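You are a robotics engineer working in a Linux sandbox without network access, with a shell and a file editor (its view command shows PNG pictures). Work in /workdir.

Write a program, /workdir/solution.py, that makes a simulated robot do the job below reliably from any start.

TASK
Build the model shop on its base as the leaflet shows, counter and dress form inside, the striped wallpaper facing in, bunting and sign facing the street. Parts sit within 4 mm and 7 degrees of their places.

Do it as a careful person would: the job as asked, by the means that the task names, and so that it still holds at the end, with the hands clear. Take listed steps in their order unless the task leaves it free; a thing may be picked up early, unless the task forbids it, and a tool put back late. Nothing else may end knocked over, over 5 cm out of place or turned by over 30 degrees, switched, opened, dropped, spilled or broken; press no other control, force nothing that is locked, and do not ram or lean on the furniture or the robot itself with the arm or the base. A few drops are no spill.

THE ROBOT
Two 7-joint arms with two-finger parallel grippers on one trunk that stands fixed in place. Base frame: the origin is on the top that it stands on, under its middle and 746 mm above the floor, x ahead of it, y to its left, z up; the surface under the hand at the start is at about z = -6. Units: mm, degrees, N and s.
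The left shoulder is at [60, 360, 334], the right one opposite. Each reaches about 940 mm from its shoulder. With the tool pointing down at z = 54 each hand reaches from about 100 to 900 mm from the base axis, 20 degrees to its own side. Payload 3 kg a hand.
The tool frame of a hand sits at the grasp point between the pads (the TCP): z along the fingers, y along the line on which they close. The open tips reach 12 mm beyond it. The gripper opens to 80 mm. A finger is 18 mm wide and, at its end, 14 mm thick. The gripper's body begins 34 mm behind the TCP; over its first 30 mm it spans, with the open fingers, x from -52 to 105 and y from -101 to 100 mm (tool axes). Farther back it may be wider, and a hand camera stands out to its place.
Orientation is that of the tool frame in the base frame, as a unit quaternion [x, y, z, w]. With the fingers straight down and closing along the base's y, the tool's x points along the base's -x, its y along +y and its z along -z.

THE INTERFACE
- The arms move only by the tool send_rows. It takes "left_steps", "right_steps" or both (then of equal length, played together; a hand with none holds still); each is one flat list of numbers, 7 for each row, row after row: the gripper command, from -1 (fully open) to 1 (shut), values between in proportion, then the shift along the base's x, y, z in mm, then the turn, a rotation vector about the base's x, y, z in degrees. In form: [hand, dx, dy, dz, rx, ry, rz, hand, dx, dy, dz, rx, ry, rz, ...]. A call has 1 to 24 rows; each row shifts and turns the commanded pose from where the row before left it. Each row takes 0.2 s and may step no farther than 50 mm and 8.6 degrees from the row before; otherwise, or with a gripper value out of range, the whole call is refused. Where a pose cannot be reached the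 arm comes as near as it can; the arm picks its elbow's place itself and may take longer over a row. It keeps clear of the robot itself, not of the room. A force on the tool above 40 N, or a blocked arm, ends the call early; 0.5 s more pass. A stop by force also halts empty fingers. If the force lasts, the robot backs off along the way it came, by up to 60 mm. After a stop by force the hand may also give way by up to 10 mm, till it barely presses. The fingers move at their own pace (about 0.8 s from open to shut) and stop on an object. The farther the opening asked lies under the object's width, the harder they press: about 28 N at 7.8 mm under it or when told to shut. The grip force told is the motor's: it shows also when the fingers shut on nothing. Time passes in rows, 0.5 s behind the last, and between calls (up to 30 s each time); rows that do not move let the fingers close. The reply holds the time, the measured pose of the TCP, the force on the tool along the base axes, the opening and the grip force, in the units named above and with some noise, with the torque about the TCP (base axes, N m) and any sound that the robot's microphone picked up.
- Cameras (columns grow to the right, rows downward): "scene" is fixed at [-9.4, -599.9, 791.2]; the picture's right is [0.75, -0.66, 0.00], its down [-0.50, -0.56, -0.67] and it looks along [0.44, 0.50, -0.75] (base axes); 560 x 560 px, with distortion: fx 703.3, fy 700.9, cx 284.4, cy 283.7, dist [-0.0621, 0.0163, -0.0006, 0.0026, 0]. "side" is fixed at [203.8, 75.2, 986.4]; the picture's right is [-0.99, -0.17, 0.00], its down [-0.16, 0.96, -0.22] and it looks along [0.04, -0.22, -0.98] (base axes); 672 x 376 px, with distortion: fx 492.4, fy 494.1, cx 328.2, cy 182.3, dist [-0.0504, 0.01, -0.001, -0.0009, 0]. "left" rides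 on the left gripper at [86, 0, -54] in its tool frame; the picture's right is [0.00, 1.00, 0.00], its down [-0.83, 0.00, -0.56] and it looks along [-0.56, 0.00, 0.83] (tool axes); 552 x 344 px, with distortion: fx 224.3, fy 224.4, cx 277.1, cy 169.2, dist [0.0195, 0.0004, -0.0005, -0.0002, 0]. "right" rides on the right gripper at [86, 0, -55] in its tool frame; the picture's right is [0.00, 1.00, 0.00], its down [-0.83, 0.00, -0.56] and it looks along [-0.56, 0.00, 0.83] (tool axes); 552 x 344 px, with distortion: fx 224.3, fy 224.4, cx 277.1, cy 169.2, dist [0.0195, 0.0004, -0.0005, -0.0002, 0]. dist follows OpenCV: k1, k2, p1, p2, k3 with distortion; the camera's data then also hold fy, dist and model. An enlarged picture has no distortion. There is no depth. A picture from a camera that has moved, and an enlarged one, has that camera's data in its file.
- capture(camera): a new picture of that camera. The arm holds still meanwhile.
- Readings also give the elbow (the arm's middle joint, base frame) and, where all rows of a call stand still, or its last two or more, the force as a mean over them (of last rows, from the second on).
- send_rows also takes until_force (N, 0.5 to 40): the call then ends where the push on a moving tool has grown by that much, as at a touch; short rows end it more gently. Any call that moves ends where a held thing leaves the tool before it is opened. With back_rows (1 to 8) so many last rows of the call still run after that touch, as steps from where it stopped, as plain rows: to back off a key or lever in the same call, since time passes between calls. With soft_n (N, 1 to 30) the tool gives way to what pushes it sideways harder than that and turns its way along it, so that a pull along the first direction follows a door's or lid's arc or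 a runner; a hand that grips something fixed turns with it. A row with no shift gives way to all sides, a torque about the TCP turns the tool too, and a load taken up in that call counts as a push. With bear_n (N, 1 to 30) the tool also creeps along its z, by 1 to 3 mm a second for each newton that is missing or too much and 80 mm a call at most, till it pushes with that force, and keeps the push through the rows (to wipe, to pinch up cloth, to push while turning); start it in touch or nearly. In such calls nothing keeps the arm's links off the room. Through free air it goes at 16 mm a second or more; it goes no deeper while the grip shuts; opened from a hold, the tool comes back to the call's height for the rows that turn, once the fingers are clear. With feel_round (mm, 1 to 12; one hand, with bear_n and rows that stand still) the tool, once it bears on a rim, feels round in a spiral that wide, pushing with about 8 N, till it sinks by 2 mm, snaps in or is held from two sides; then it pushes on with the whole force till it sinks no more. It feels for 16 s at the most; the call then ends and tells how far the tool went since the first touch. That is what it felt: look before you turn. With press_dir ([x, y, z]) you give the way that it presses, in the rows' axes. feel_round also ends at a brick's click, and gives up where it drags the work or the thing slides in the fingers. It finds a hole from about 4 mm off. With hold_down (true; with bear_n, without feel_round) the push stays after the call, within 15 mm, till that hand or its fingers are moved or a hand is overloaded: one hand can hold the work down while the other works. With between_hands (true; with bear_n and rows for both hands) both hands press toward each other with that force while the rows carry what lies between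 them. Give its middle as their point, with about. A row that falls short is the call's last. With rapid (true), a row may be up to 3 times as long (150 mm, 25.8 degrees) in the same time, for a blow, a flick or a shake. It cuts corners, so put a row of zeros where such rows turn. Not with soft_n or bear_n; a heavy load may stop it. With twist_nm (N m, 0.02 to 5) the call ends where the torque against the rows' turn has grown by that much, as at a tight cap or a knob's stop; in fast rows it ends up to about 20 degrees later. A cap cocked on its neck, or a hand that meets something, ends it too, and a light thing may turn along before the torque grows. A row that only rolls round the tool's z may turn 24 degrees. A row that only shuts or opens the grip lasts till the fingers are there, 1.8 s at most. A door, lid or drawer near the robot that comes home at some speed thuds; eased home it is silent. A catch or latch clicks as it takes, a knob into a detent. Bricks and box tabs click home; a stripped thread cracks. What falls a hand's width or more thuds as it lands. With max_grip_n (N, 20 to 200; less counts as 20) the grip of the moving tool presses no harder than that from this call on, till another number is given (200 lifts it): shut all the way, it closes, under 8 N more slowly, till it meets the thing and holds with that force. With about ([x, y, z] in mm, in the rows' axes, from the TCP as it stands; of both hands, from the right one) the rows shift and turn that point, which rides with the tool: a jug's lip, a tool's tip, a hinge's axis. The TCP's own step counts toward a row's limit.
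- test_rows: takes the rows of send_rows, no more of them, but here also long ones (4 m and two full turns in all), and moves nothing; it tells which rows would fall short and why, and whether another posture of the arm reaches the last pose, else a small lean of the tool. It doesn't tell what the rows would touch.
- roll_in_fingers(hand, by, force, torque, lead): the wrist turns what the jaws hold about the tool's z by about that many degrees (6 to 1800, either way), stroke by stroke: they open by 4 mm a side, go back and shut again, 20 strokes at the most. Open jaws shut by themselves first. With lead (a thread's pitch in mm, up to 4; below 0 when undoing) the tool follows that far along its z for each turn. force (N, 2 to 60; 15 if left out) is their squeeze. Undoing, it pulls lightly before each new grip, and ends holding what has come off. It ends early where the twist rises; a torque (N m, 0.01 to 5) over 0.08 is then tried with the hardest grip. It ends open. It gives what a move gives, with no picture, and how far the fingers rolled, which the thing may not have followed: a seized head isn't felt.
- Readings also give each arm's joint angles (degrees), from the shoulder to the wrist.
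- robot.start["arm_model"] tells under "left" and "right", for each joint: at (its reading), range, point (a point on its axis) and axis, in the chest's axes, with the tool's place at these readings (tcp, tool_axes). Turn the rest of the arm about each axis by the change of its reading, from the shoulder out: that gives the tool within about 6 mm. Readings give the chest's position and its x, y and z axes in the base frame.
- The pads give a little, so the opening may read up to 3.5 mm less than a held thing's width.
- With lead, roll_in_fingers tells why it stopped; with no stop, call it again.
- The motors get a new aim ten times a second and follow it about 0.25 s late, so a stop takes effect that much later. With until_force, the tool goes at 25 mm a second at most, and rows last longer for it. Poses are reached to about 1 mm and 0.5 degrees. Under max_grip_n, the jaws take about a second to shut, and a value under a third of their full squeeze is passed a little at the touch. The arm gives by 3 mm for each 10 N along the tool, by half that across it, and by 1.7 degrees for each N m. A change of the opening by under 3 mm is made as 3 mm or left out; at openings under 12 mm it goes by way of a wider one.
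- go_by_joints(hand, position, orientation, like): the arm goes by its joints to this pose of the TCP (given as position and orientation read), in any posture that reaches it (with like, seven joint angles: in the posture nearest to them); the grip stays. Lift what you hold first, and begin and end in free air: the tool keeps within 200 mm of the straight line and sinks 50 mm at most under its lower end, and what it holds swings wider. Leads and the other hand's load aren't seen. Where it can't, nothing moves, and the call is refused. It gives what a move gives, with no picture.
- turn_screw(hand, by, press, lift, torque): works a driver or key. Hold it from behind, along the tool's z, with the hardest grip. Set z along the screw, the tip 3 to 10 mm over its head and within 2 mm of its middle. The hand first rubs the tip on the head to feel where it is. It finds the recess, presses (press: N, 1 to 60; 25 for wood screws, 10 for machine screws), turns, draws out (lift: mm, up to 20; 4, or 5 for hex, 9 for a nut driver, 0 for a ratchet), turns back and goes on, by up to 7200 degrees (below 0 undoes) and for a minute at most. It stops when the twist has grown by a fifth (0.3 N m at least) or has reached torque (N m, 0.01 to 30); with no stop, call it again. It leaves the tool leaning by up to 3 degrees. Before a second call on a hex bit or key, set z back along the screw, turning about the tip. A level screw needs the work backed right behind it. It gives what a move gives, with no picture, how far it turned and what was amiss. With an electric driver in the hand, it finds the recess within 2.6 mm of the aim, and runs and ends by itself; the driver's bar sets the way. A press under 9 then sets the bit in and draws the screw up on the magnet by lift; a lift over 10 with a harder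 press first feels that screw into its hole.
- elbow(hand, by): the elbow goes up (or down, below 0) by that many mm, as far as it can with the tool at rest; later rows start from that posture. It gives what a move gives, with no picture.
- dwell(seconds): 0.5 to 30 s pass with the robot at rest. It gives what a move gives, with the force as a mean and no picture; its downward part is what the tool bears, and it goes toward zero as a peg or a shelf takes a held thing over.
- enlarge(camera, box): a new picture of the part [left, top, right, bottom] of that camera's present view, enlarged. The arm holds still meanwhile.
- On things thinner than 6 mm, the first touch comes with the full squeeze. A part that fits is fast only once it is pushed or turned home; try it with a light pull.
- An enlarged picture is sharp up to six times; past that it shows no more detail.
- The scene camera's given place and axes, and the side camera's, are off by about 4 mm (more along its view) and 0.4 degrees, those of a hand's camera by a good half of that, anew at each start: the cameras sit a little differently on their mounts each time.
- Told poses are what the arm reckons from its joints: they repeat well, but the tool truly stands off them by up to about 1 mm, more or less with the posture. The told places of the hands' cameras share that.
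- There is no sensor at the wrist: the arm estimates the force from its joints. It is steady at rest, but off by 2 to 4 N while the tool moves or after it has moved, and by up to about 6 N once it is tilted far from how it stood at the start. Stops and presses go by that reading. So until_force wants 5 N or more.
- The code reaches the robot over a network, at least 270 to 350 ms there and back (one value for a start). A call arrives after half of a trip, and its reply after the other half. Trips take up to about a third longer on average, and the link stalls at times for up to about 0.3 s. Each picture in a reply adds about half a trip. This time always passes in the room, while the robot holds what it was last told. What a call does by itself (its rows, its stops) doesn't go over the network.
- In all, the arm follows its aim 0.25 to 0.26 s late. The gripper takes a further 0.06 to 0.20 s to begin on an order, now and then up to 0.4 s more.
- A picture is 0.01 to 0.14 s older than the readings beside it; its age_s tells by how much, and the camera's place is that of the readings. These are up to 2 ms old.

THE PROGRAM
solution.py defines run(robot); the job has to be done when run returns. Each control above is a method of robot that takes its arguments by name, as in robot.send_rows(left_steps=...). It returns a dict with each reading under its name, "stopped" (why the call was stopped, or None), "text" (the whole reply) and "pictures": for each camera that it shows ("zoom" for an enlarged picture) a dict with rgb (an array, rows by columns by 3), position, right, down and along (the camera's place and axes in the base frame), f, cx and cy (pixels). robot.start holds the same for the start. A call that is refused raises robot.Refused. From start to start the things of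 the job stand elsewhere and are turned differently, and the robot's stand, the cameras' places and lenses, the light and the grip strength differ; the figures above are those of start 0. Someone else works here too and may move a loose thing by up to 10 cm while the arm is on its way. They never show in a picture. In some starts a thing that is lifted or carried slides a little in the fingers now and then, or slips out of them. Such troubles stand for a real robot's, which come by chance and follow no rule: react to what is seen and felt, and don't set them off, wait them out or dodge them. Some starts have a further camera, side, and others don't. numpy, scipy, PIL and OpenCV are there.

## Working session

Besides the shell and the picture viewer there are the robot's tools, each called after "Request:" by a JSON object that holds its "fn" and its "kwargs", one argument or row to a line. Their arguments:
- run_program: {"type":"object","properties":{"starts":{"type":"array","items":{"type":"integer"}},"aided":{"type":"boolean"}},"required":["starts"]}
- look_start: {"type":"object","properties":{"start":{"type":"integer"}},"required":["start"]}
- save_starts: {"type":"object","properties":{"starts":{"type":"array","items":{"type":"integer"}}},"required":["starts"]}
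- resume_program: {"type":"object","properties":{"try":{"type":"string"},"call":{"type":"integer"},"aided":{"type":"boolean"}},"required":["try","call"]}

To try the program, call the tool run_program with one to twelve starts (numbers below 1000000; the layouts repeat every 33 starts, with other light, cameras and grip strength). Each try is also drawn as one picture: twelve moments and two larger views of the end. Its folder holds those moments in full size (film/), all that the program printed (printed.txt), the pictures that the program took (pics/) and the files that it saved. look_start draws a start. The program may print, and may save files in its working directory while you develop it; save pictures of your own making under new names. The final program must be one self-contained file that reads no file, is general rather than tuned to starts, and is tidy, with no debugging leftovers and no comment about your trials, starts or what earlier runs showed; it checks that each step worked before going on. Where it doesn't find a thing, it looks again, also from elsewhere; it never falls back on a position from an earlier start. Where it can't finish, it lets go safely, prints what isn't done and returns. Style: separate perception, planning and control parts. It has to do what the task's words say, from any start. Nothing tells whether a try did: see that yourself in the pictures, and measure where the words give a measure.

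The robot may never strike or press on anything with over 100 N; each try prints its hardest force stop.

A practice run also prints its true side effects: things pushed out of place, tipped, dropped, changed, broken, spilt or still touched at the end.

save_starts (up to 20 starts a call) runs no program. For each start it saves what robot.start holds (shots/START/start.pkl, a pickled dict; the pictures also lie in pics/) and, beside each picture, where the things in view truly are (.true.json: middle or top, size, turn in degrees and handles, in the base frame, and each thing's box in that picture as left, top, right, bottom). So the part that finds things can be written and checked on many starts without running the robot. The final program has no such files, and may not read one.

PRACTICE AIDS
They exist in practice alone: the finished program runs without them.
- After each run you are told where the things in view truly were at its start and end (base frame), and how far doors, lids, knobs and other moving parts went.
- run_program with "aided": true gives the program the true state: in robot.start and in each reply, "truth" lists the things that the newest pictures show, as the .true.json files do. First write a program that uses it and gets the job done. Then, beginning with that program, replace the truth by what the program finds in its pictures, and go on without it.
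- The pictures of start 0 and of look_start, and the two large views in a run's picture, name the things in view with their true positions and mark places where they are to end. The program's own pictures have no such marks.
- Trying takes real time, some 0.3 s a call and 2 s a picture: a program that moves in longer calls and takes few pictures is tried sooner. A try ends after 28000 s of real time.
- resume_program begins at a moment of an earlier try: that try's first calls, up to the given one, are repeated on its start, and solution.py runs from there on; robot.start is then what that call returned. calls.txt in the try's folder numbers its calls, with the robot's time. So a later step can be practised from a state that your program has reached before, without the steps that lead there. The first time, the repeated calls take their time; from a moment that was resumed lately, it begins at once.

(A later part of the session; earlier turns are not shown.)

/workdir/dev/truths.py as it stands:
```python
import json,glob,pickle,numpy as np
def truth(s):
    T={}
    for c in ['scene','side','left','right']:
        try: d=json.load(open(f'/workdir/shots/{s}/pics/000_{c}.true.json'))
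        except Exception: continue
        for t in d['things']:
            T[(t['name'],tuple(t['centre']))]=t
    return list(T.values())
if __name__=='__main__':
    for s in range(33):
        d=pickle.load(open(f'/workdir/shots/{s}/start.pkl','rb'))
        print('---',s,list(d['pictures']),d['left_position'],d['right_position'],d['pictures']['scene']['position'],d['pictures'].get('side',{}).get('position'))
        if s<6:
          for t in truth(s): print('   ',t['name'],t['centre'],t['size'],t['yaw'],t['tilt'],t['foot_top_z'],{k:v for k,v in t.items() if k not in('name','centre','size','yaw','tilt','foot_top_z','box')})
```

View /workdir/tmp/m.png

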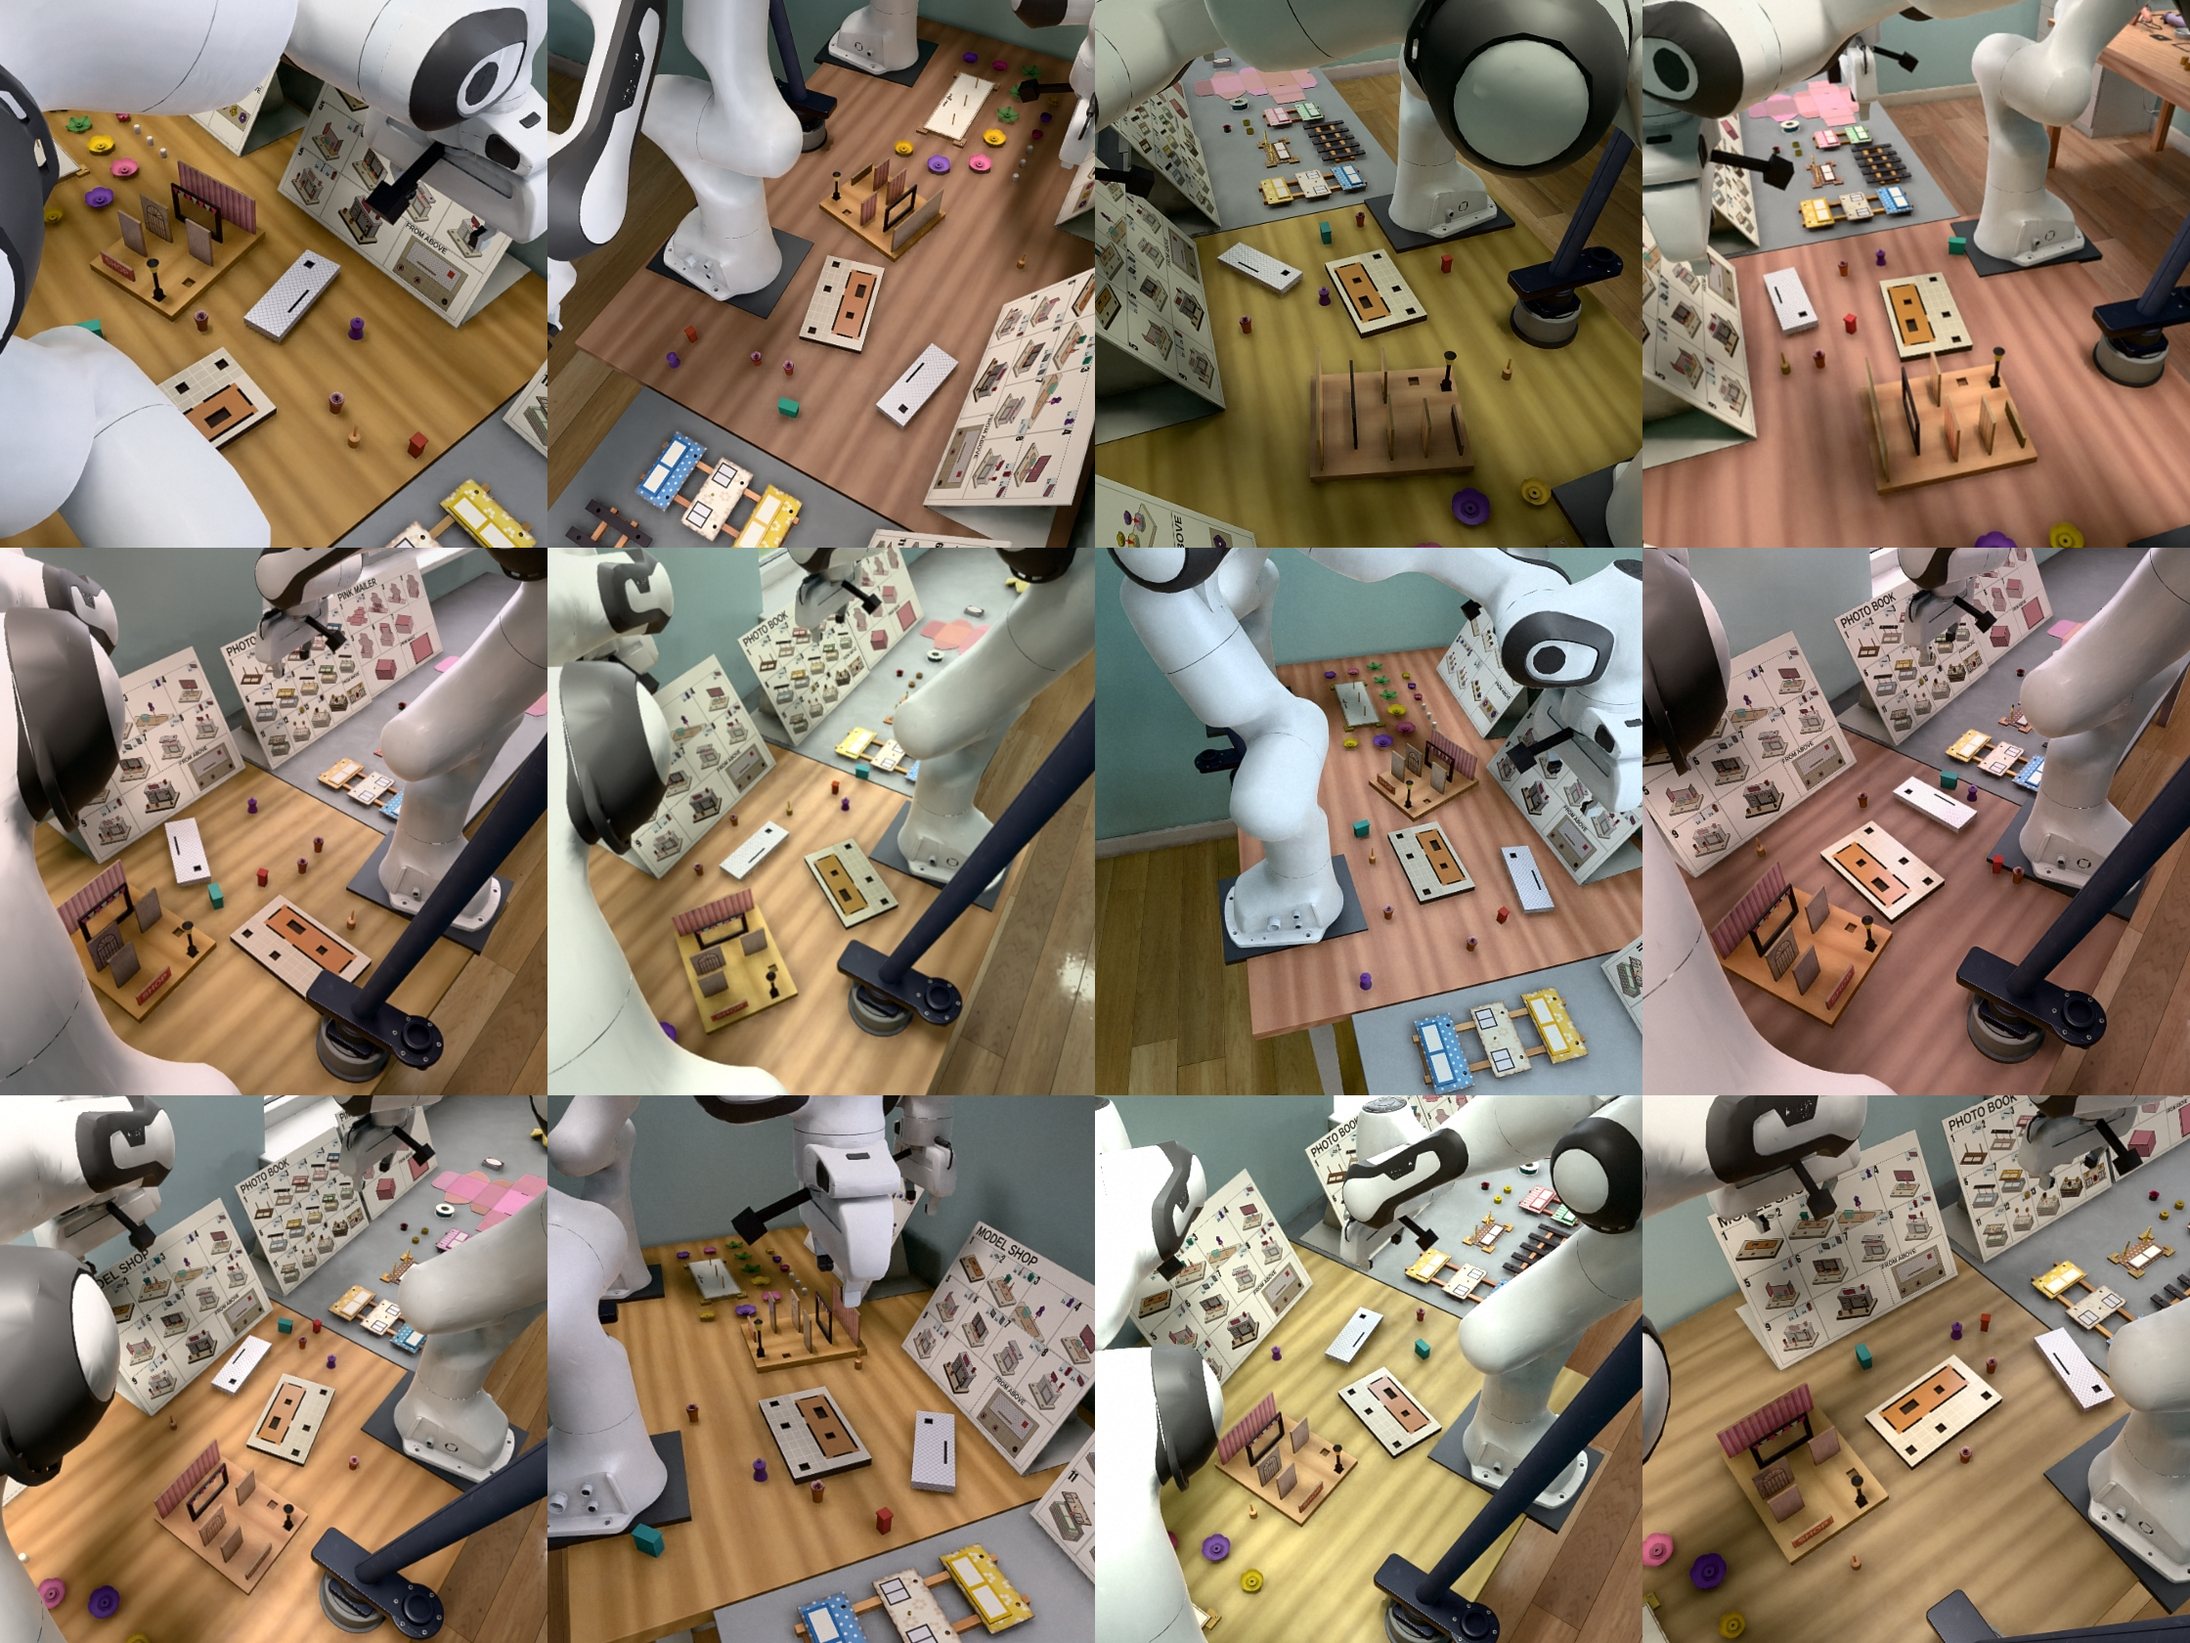

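```bash
cd /workdir; cat > dev/base.py <<'E'
import numpy as np, json, pickle
from scipy.spatial.transform import Rotation as Rot
from PIL import Image
CAM_T=np.array([86.,0,-54.5])
def down(yaw, pitch=0.):
    # tool pointing down; camera looks toward azimuth yaw; pitch tips the view upward
    return Rot.from_euler('z',yaw,degrees=True)*Rot.from_euler('y',-pitch,degrees=True)*Rot.from_quat([0,1,0,0])
class Arm:
    def __init__(s,robot,hand):
        s.r=robot;s.h=hand;s.g=-1;s.last=robot.start
        s.p=np.array(robot.start[hand+'_position']);s.R=Rot.from_quat(robot.start[hand+'_orientation'])
    def sync(s):
        s.p=np.array(s.last[s.h+'_position']);s.R=Rot.from_quat(s.last[s.h+'_orientation'])
    def move(s,p,R=None,step=45,**kw):
        R=s.R if R is None else R
        d=np.array(p,float)-s.p; rv=(R*s.R.inv()).as_rotvec(degrees=True)
        n=int(max(1,np.ceil(np.linalg.norm(d)/step),np.ceil(np.linalg.norm(rv)/8.4)))
        row=[s.g,*(d/n),*(rv/n)]
        while n>0:
            k=min(n,24);n-=k
            s.last=s.r.send_rows(**{s.h+'_steps':[float(v) for v in row]*k},**kw)
            if s.last['stopped']: print('STOP',s.last['text']); s.sync(); return s.last
        s.p=np.array(p,float);s.R=R
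        e=np.array(s.last[s.h+'_position'])-s.p
        if np.linalg.norm(e)>2: print('short',e,s.last['text']); s.sync()
        return s.last
    def look(s,target,dist,yaw,pitch):
        R=down(yaw,pitch); al=R.apply([-0.563,0,0.8265])
        c=np.array(target)-dist*al
        return s.move(c-R.apply(CAM_T),R)
def save(name,p):
    Image.fromarray(p['rgb']).save(name+'.png'); pickle.dump(p,open(name+'.pkl','wb'))
E
cat dev/base.py > solution.py; cat >> solution.py <<'E'
def run(robot):
    L=Arm(robot,'left');R=Arm(robot,'right')
    r=L.move([500,200,380]); print(r['text'],list(r['pictures']))
    r=R.look([660,-119,110],330,0,25); print(r['text'],list(r['pictures']))
    r=robot.capture(camera='right'); print(r['text']); save('leaf',r['pictures']['right'])
    for i,b in enumerate([[120,60,280,180],[270,60,430,180],[120,160,280,280],[270,160,430,280]]):
        r=robot.enlarge(camera='right',box=b); print(r['text'],{k:(v if k!='rgb' else v.shape) for k,v in r['pictures']['zoom'].items()}); save(f'leafz{i}',r['pictures']['zoom'])
E
```

```text
(no output)
```

Request:
{"fn": "run_program", "kwargs": {
  "starts": [0],
  "aided": true
}}

```text
start 0: the program ran to its end; ended at 7 s after 7 calls; force stops 0; side effects: none; picture: runs/003_start0/film.png
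truly, at the start (base frame, mm): shop base middle [209.0, -181.0, 2.0], turned 176.0 degrees; shop counter middle [185.0, 16.0, 11.0], turned -26.0 degrees; dress form stand middle [351.0, -349.0, 17.0], turned -163.0 degrees; dress form middle [481.0, -227.0, 12.0], turned 15.0 degrees; long shop wall middle [480.0, 95.0, 42.0], turned -78.0 degrees; short shop wall middle [329.0, 113.0, 42.0], turned -78.0 degrees; short shop wall middle [395.0, 28.0, 42.0], turned -78.0 degrees; gate panel middle [377.0, 117.0, 42.0], turned -78.0 degrees; window panel middle [432.0, 85.0, 42.0], turned -78.0 degrees; shop roof middle [458.0, -117.0, 4.0], turned 14.0 degrees; shop sign middle [283.0, 93.0, 17.0], turned -78.0 degrees; chimney middle [400.0, -410.0, 12.0], turned 180.0 degrees; rose pot middle [320.0, -71.0, 10.0], turned -118.0 degrees; rose pot middle [369.0, -298.0, 10.0], turned -177.0 degrees; street lamp middle [301.0, 9.0, 45.0], turned -78.0 degrees; shop leaflet middle [692.0, -119.0, 122.0], turned -91.0 degrees
truly, at the end (base frame, mm): shop base middle [209.0, -181.0, 2.0], turned 176.0 degrees; shop counter middle [185.0, 16.0, 11.0], turned -26.0 degrees; dress form stand middle [351.0, -349.0, 17.0], turned -163.0 degrees; dress form middle [481.0, -227.0, 12.0], turned 15.0 degrees; long shop wall middle [480.0, 95.0, 42.0], turned -78.0 degrees; short shop wall middle [329.0, 113.0, 42.0], turned -78.0 degrees; short shop wall middle [395.0, 28.0, 42.0], turned -78.0 degrees; gate panel middle [377.0, 117.0, 42.0], turned -78.0 degrees; window panel middle [432.0, 85.0, 42.0], turned -78.0 degrees; shop roof middle [458.0, -117.0, 4.0], turned 14.0 degrees; shop sign middle [283.0, 93.0, 17.0], turned -78.0 degrees; chimney middle [400.0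, -410.0, 12.0], turned 180.0 degrees; rose pot middle [320.0, -71.0, 10.0], turned -118.0 degrees; rose pot middle [369.0, -298.0, 10.0], turned -177.0 degrees; street lamp middle [301.0, 9.0, 45.0], turned -78.0 degrees; shop leaflet middle [692.0, -119.0, 122.0], turned -91.0 degrees
ht_position: [445.9, -338.6, 332.8]
right_orientation: [0.0, 1.0, 0.0, -0.001]
right_contact_force: [-0.4, 0.7, 0.1]
right_wrist_torque: [-0.05, 0.06, 0.03]
right_width: 80.0
right_gripper_force: 0.0
right_joint angles: [1.0, -28.4, 2.0, 147.0, 1.1, 61.6, 2.3]
right_elbow: [-18.0, -359.0, 651.0]
left joints allow a turn about the tool's z of: [270.0, -100.0]
chest position: [-0.0, -0.1, 333.9]
chest axes: [[1.0, 0.0001, 0.0], [-0.0001, 1.0, 0.0], [0.0, 0.0, 1.0]] []
time: 3.7
left_position: [500.1, 200.2, 380.4]
left_orientation: [0.0, 1.0, 0.0, 0.0]
left_contact_force: [0.5, -0.9, -0.5]
left_wrist_torque: [-0.02, -0.05, -0.03]
left_width: 80.0
left_gripper_force: 0.1
left_joint angles: [16.7, -15.7, 3.0, 128.5, 0.9, 67.1, 19.3]
left_elbow: [53.0, 358.1, 661.0]
right_position: [476.6, -118.6, 265.9]
right_orientation: [0.0, 0.976, -0.001, 0.216]
right_contact_force: [0.0, 1.1, 0.8]
right_wrist_torque: [-0.05, 0.12, -0.04]
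right_width: 80.0
right_gripper_force: 0.1
right_joint angles: [-2.0, -15.6, 34.1, 151.4, -12.9, 20.9, 43.9]
right_elbow: [43.0, -313.0, 656.9]
right joints allow a turn about the tool's z of: [130.0, -270.0]
chest position: [-0.0, -0.1, 333.9]
chest axes: [[1.0, 0.0001, 0.0], [-0.0001, 1.0, 0.0], [0.0, 0.0, 1.0]] []
taken
2.90 times; it has an f, cx and cy of its own {'position': array([ 375.8, -118.5,  278.5]), 'right': array([-1.4e-03,  1.0e+00,  7.0e-04]), 'down': array([5.108e-01, 1.000e-04, 8.597e-01]), 'along': array([ 0.8597,  0.0015, -0.5108]), 'f': 651.4, 'cx': 497.7, 'cy': 315.2, 'age_s': 0.03, 'rgb': (347, 552, 3)}
2.90 times; it has an f, cx and cy of its own {'position': array([ 375.8, -118.5,  278.5]), 'right': array([-1.3e-03,  1.0e+00,  7.0e-04]), 'down': array([5.109e-01, 1.000e-04, 8.597e-01]), 'along': array([ 0.8597,  0.0014, -0.5109]), 'f': 651.4, 'cx': 66.1, 'cy': 315.2, 'age_s': 0.034, 'rgb': (347, 552, 3)}
2.90 times; it has an f, cx and cy of its own {'position': array([ 375.8, -118.5,  278.5]), 'right': array([-1.3e-03,  1.0e+00,  7.0e-04]), 'down': array([5.108e-01, 1.000e-04, 8.597e-01]), 'along': array([ 0.8597,  0.0015, -0.5108]), 'f': 650.6, 'cx': 497.3, 'cy': 26.5, 'age_s': 0.028, 'rgb': (347, 552, 3)}
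2.90 times; it has an f, cx and cy of its own {'position': array([ 375.8, -118.5,  278.5]), 'right': array([-1.3e-03,  1.0e+00,  7.0e-04]), 'down': array([5.108e-01, 1.000e-04, 8.597e-01]), 'along': array([ 0.8597,  0.0014, -0.5108]), 'f': 650.6, 'cx': 66.3, 'cy': 26.5, 'age_s': 0.033, 'rgb': (347, 552, 3)}
```

```bash
cd /workdir; ls -R runs/003_start0 | head -60; cat runs/003_start0/calls.txt; python3 -c "
from PIL import Image
import glob
d='runs/003_start0/'
import os
f=lambda n: Image.open(glob.glob(d+'**/'+n,recursive=True)[0])
W=Image.new('RGB',(552*3,347*2))
for i in range(4): W.paste(f(f'leafz{i}.png'),((i%2)*552,(i//2)*347))
W.paste(f('leaf.png'),(1104,0))
W.rotate(180).save('tmp/m.png')
"
```

```text
runs/003_start0:
calls.txt
film
film.png
leaf.pkl
leaf.png
leafz0.pkl
leafz0.png
leafz1.pkl
leafz1.png
leafz2.pkl
leafz2.png
leafz3.pkl
leafz3.png
pics
printed.txt
solution.py

runs/003_start0/film:
00_0s.png
01_0s.png
02_0s.png
03_5s.png
04_5s.png
05_5s.png
06_5s.png
07_5s.png
08_5s.png
09_7s.png
10_7s.png
11_7s.png

runs/003_start0/pics:
000_left.json
000_left.png
000_right.json
000_right.png
000_scene.json
000_scene.png
000_side.json
000_side.png
003_right.json
003_right.png
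004_zoom.json
004_zoom.png
005_zoom.json
005_zoom.png
007_zoom.json
007_zoom.png
008_zoom.json
008_zoom.png
1 1.5 s send_rows
2 3.7 s send_rows
3 4.0 s capture
4 4.6 s enlarge
5 5.2 s enlarge
6 5.8 s enlarge
7 6.3 s enlarge
```

View /workdir/tmp/m.png

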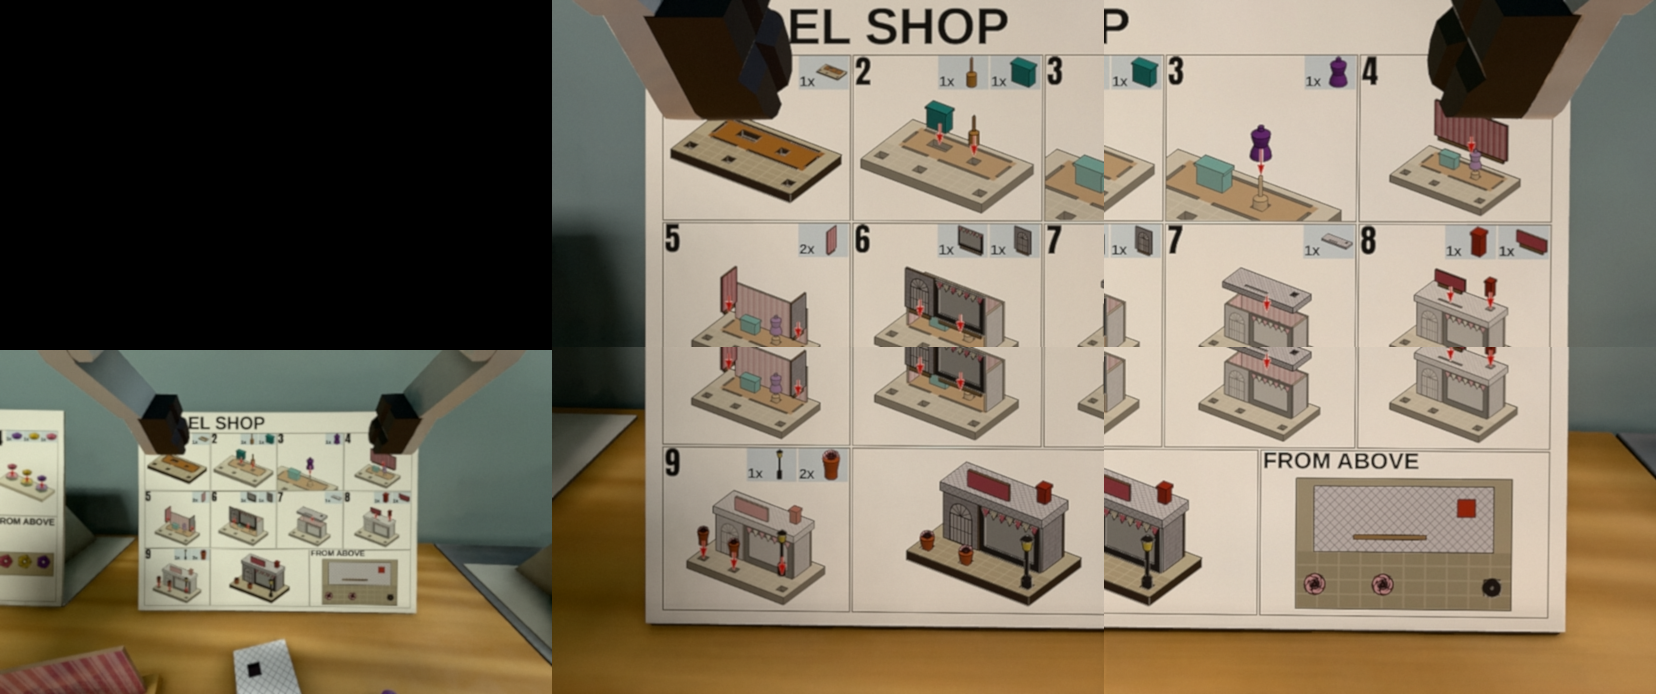

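```bash
cd /workdir; cat >> dev/base.py <<'E'
def proj(p,X):
    d=np.asarray(X,float)-p['position']; x=d@p['right'];y=d@p['down'];z=d@p['along']
    return np.stack([p['cx']+p['f']*x/z,p['cy']+p.get('fy',p['f'])*y/z],-1)
def camnow(arm):
    return dict(position=arm.p+arm.R.apply(CAM_T),right=arm.R.apply([0,1,0]),down=arm.R.apply([-.8265,0,-.563]),along=arm.R.apply([-.563,0,.8265]),f=224.3,cx=277.1,cy=169.2)
def zoom(arm,X,halfw,name):
    c=camnow(arm);u,v=proj(c,X); z=(np.array(X)-c['position'])@c['along']; h=max(46,halfw*224.3/z); k=h*344/552
    b=[max(0,u-h),max(0,v-k),min(552,u+h),min(344,v+k)]
    r=arm.r.enlarge(camera=arm.h,box=[int(round(x)) for x in b]); save(name,r['pictures']['zoom']); return r
def truths(robot):
    T={}
    for t in robot.start['truth']:
        n=t['name']
        while n in T: n+='2'
        T[n]=t
    return T
E
cat dev/base.py > solution.py; cat >> solution.py <<'E'
def run(robot):
    L=Arm(robot,'left');R=Arm(robot,'right')
    print(type(robot.start['truth']), str(robot.start['truth'])[:600])
    T=truths(robot)
    r=L.move([450,400,380])
    r=R.look([660,-119,130],300,0,33)
    r=robot.capture(camera='right'); save('leaf',r['pictures']['right'])
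    c=r['pictures']['right']
    for j in range(3):
      for i in range(4):
        X=[625+(j)*40,-119+(1.5-i)*97,40+j*70]
        zoom(R,X,40,f'leafz{j}{i}')
    R.move(R.p+[0,0,50])
    def C(n): return np.array(T[n]['centre'])
    for n,yaw,dist,pitch,hw in [('shop base',0,220,-25,130),('shop roof',0,220,-20,110),('dress form',0,200,0,30),('rose pot2',0,200,0,30),('dress form stand',0,200,0,30),('chimney',0,200,0,30),('shop counter',45,220,0,30),('street lamp',45,260,0,80)]:
        R.look(C(n),dist,yaw,pitch); zoom(R,C(n),hw,n.replace(' ','_'))
    R.move([300,-200,300])
    R.look([380,80,40],330,45,5); zoom(R,[380,80,40],170,'rack1')
    for n in ['short shop wall','short shop wall2','gate panel','window panel','long shop wall','shop sign']:
        zoom(R,C(n),70,n.replace(' ','_'))
E
```

```text
(no output)
```

Request:
{"fn": "run_program", "kwargs": {
  "starts": [0],
  "aided": true
}}

```text
start 0: the program crashed; ended at 31 s after 30 calls; force stops 0; side effects: none; picture: runs/004_start0/film.png
truly, at the start (base frame, mm): shop base middle [209.0, -181.0, 2.0], turned 176.0 degrees; shop counter middle [185.0, 16.0, 11.0], turned -26.0 degrees; dress form stand middle [351.0, -349.0, 17.0], turned -163.0 degrees; dress form middle [481.0, -227.0, 12.0], turned 15.0 degrees; long shop wall middle [480.0, 95.0, 42.0], turned -78.0 degrees; short shop wall middle [329.0, 113.0, 42.0], turned -78.0 degrees; short shop wall middle [395.0, 28.0, 42.0], turned -78.0 degrees; gate panel middle [377.0, 117.0, 42.0], turned -78.0 degrees; window panel middle [432.0, 85.0, 42.0], turned -78.0 degrees; shop roof middle [458.0, -117.0, 4.0], turned 14.0 degrees; shop sign middle [283.0, 93.0, 17.0], turned -78.0 degrees; chimney middle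 [400.0, -410.0, 12.0], turned 180.0 degrees; rose pot middle [320.0, -71.0, 10.0], turned -118.0 degrees; rose pot middle [369.0, -298.0, 10.0], turned -177.0 degrees; street lamp middle [301.0, 9.0, 45.0], turned -78.0 degrees; shop leaflet middle [692.0, -119.0, 122.0], turned -91.0 degrees
truly, at the end (base frame, mm): shop base middle [209.0, -181.0, 2.0], turned 176.0 degrees; shop counter middle [185.0, 16.0, 11.0], turned -26.0 degrees; dress form stand middle [351.0, -349.0, 17.0], turned -163.0 degrees; dress form middle [481.0, -227.0, 12.0], turned 15.0 degrees; long shop wall middle [480.0, 95.0, 42.0], turned -78.0 degrees; short shop wall middle [329.0, 113.0, 42.0], turned -78.0 degrees; short shop wall middle [395.0, 28.0, 42.0], turned -78.0 degrees; gate panel middle [377.0, 117.0, 42.0], turned -78.0 degrees; window panel middle [432.0, 85.0, 42.0], turned -78.0 degrees; shop roof middle [458.0, -117.0, 4.0], turned 14.0 degrees; shop sign middle [283.0, 93.0, 17.0], turned -78.0 degrees; chimney middle [400.0, -410.0, 12.0], turned 180.0 degrees; rose pot middle [320.0, -71.0, 10.0], turned -118.0 degrees; rose pot middle [369.0, -298.0, 10.0], turned -177.0 degrees; street lamp middle [301.0, 9.0, 45.0], turned -78.0 degrees; book cover middle [297.0, -526.0, 8.0], turned -93.0 degrees
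<class 'list'> [{'name': 'shop base', 'centre': [209.0, -181.0, 2.0], 'size': [203.0, 124.0, 15.0], 'yaw': 176.0, 'tilt': 0, 'foot_top_z': [-6.0, 9.0]}, {'name': 'shop counter', 'centre': [185.0, 16.0, 11.0], 'size': [36.0, 19.0, 34.0], 'yaw': -26.0, 'tilt': 0, 'foot_top_z': [-6.0, 28.0]}, {'name': 'dress form stand', 'centre': [351.0, -349.0, 17.0], 'size': [15.0, 15.0, 47.0], 'yaw': -163.0, 'tilt': 0, 'foot_top_z': [-6.0, 41.0]}, {'name': 'dress form', 'centre': [481.0, -227.0, 12.0], 'size': [20.0, 20.0, 35.0], 'yaw': 15.0, 'tilt': 0, 'foot_top_z': [-6.0, 29.0]}, {'name': 'long shop wall', 'centre': [480.
short [ 155.17106274 -288.62893726  -12.13      ] time: 30.6
left_position: [450.8, 399.4, 380.0]
left_orientation: [0.0, 1.0, 0.0, 0.0]
left_contact_force: [-0.9, -0.1, -1.2]
left_wrist_torque: [-0.11, -0.14, -0.04]
left_width: 80.0
left_gripper_force: 0.1
left_joint angles: [5.7, -29.8, -10.0, 140.6, -5.3, 68.9, -1.0]
left_elbow: [-25.0, 383.1, 648.9]
right_position: [313.4, -299.4, 126.2]
right_orientation: [-0.108, 0.994, -0.002, 0.0]
right_contact_force: [0.2, 0.3, 1.9]
right_wrist_torque: [-0.07, 0.15, -0.08]
right_width: 80.0
right_gripper_force: 0.0
right_joint angles: [-42.4, -75.8, 86.4, 173.7, 84.7, 76.1, -48.3]
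right_elbow: [-110.1, -94.1, 416.1]
right hand out of reach, approached as far as the arm can: row 4 (row 4: the arm would meet the robot's body; short by 39.0 mm and 4.0 degrees)
right joints allow a turn about the tool's z of: [90.0, -160.0]
chest position: [-0.0, -0.1, 333.9]
chest axes: [[1.0, 0.0, 0.0], [0.0, 1.0, 0.0], [0.0, 0.0, 1.0]]
Traceback (most recent call last):
  File "solution.py", line 64, in run
    R.look(C(n),dist,yaw,pitch); zoom(R,C(n),hw,n.replace(' ','_'))
                                 ~~~~^^^^^^^^^^^^^^^^^^^^^^^^^^^^^^
  File "solution.py", line 41, in zoom
    r=arm.r.enlarge(camera=arm.h,box=[int(round(x)) for x in b]); save(name,r['pictures']['zoom']); return r
Refused: 717 is not a number from 0 to 552
```

```bash
cd /workdir; cat > dev/mont.py <<'E'
import sys,glob
from PIL import Image,ImageDraw
def mont(files,cols,out,rot=0,scale=1,label=True):
    ims=[Image.open(f).convert('RGB') for f in files]
    if rot: ims=[i.rotate(rot) for i in ims]
    if scale!=1: ims=[i.resize((int(i.width*scale),int(i.height*scale)),Image.LANCZOS) for i in ims]
    w=max(i.width for i in ims);h=max(i.height for i in ims)
    W=Image.new('RGB',(w*cols,h*((len(ims)+cols-1)//cols)))
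    for k,(i,f) in enumerate(zip(ims,files)):
        W.paste(i,((k%cols)*w,(k//cols)*h))
        if label: ImageDraw.Draw(W).text(((k%cols)*w+3,(k//cols)*h+3),f.split('/')[-1][:-4],fill=(0,255,255))
    W.save(out)
if __name__=='__main__':
    mont(sys.argv[4:],int(sys.argv[1]),'/workdir/tmp/m.png',int(sys.argv[2]),float(sys.argv[3]))
E
d=runs/004_start0; python3 dev/mont.py 4 180 1 $d/leafz2?.png $d/leafz1?.png $d/leafz0?.png; cp tmp/m.png tmp/m1.png;  python3 dev/mont.py 3 180 1 $d/shop_*.png $d/dress*.png $d/rose*.png $d/chim*.png
```

```text
(no output)
```

View /workdir/tmp/m1.png

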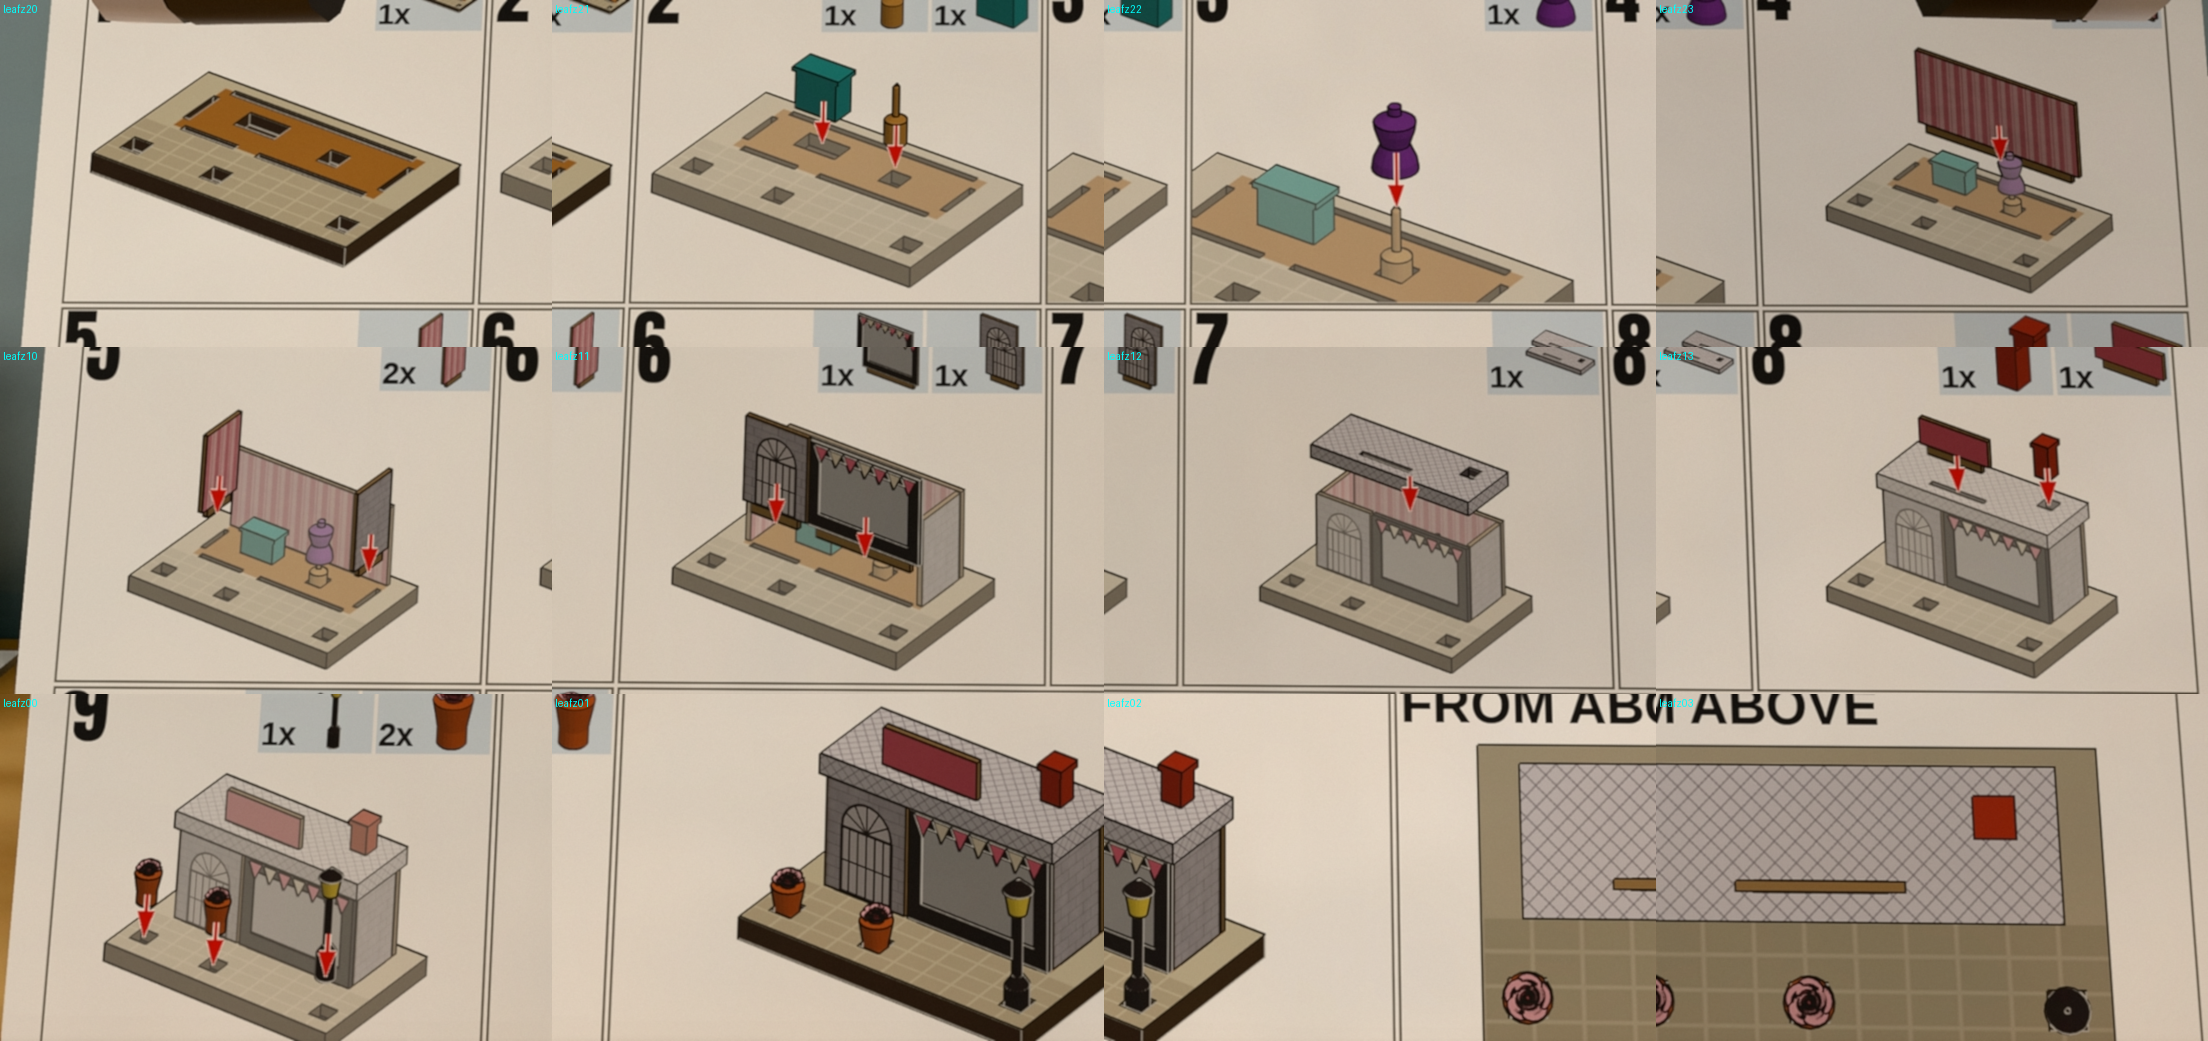

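View /workdir/tmp/m.png

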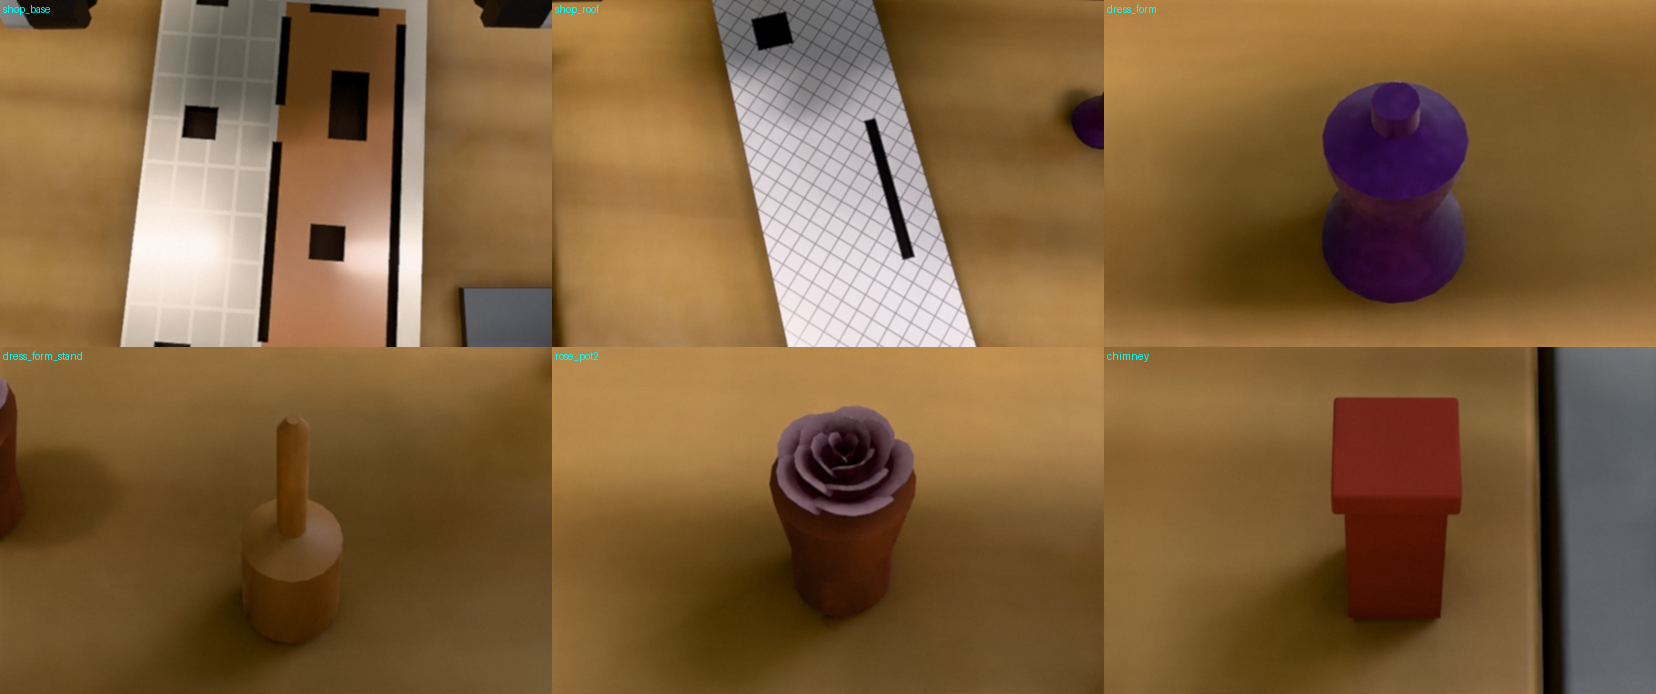

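```bash
cd /workdir; python3 -c "import matplotlib; print(matplotlib.__version__)"; python3 -c "import cv2,scipy,numpy;print(cv2.__version__,scipy.__version__,numpy.__version__)"; pip list 2>/dev/null | head -40; which gcc g++; cat > dev/plotlay.py <<'E'
import sys; sys.path.insert(0,'/workdir/dev')
from truths import truth
import numpy as np, cv2
col={'shop base':(200,200,200),'shop counter':(150,150,0),'dress form stand':(0,150,255),'dress form':(200,0,150),'shop roof':(255,255,255),'chimney':(0,0,255),'rose pot':(150,100,255),'street lamp':(0,255,255),'shop leaflet':(100,255,100)}
k=0.36;W=360;H=300
tiles=[]
for s in range(33):
    im=np.full((H,W,3),40,np.uint8)
    P=lambda x,y:(int((300-y)*k),int((780-x)*k))
    for y in (360,-360): cv2.circle(im,P(60,y),int(80*k),(128,128,128),1)
    cv2.circle(im,P(0,0),2,(128,128,128),1)
    n=0
    for t in truth(s):
        a=np.radians(t['yaw']);c,sn=np.cos(a),np.sin(a);l,w=t['size'][0]/2,t['size'][1]/2
        pts=[P(t['centre'][0]+c*i*l-sn*j*w,t['centre'][1]+sn*i*l+c*j*w) for i,j in[(1,1),(1,-1),(-1,-1),(-1,1)]]
        cv2.polylines(im,[np.array(pts)],True,col.get(t['name'],(255,128,0)),1)
        if t['name'] in('shop base','shop roof'): cv2.line(im,P(*t['centre'][:2]),P(t['centre'][0]+sn*w,t['centre'][1]-c*w),(0,255,0),1)
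    cv2.putText(im,str(s),(3,15),0,.5,(255,255,255)); cv2.rectangle(im,(0,0),(W-1,H-1),(90,90,90))
    tiles.append(im)
while len(tiles)%6: tiles.append(tiles[0]*0)
cv2.imwrite('/workdir/tmp/m.png',np.vstack([np.hstack(tiles[i:i+6]) for i in range(0,len(tiles),6)]))
E
python3 dev/plotlay.py
```

```text
4.12.0 1.16.1 2.3.5Traceback (most recent call last):
  File "<string>", line 1, in <module>
    import matplotlib; print(matplotlib.__version__)
    ^^^^^^^^^^^^^^^^^
ModuleNotFoundError: No module named 'matplotlib'
which: no gcc in (/usr/local/sbin:/usr/local/bin:/usr/sbin:/usr/bin:/sbin:/bin)
which: no g++ in (/usr/local/sbin:/usr/local/bin:/usr/sbin:/usr/bin:/sbin:/bin)
```

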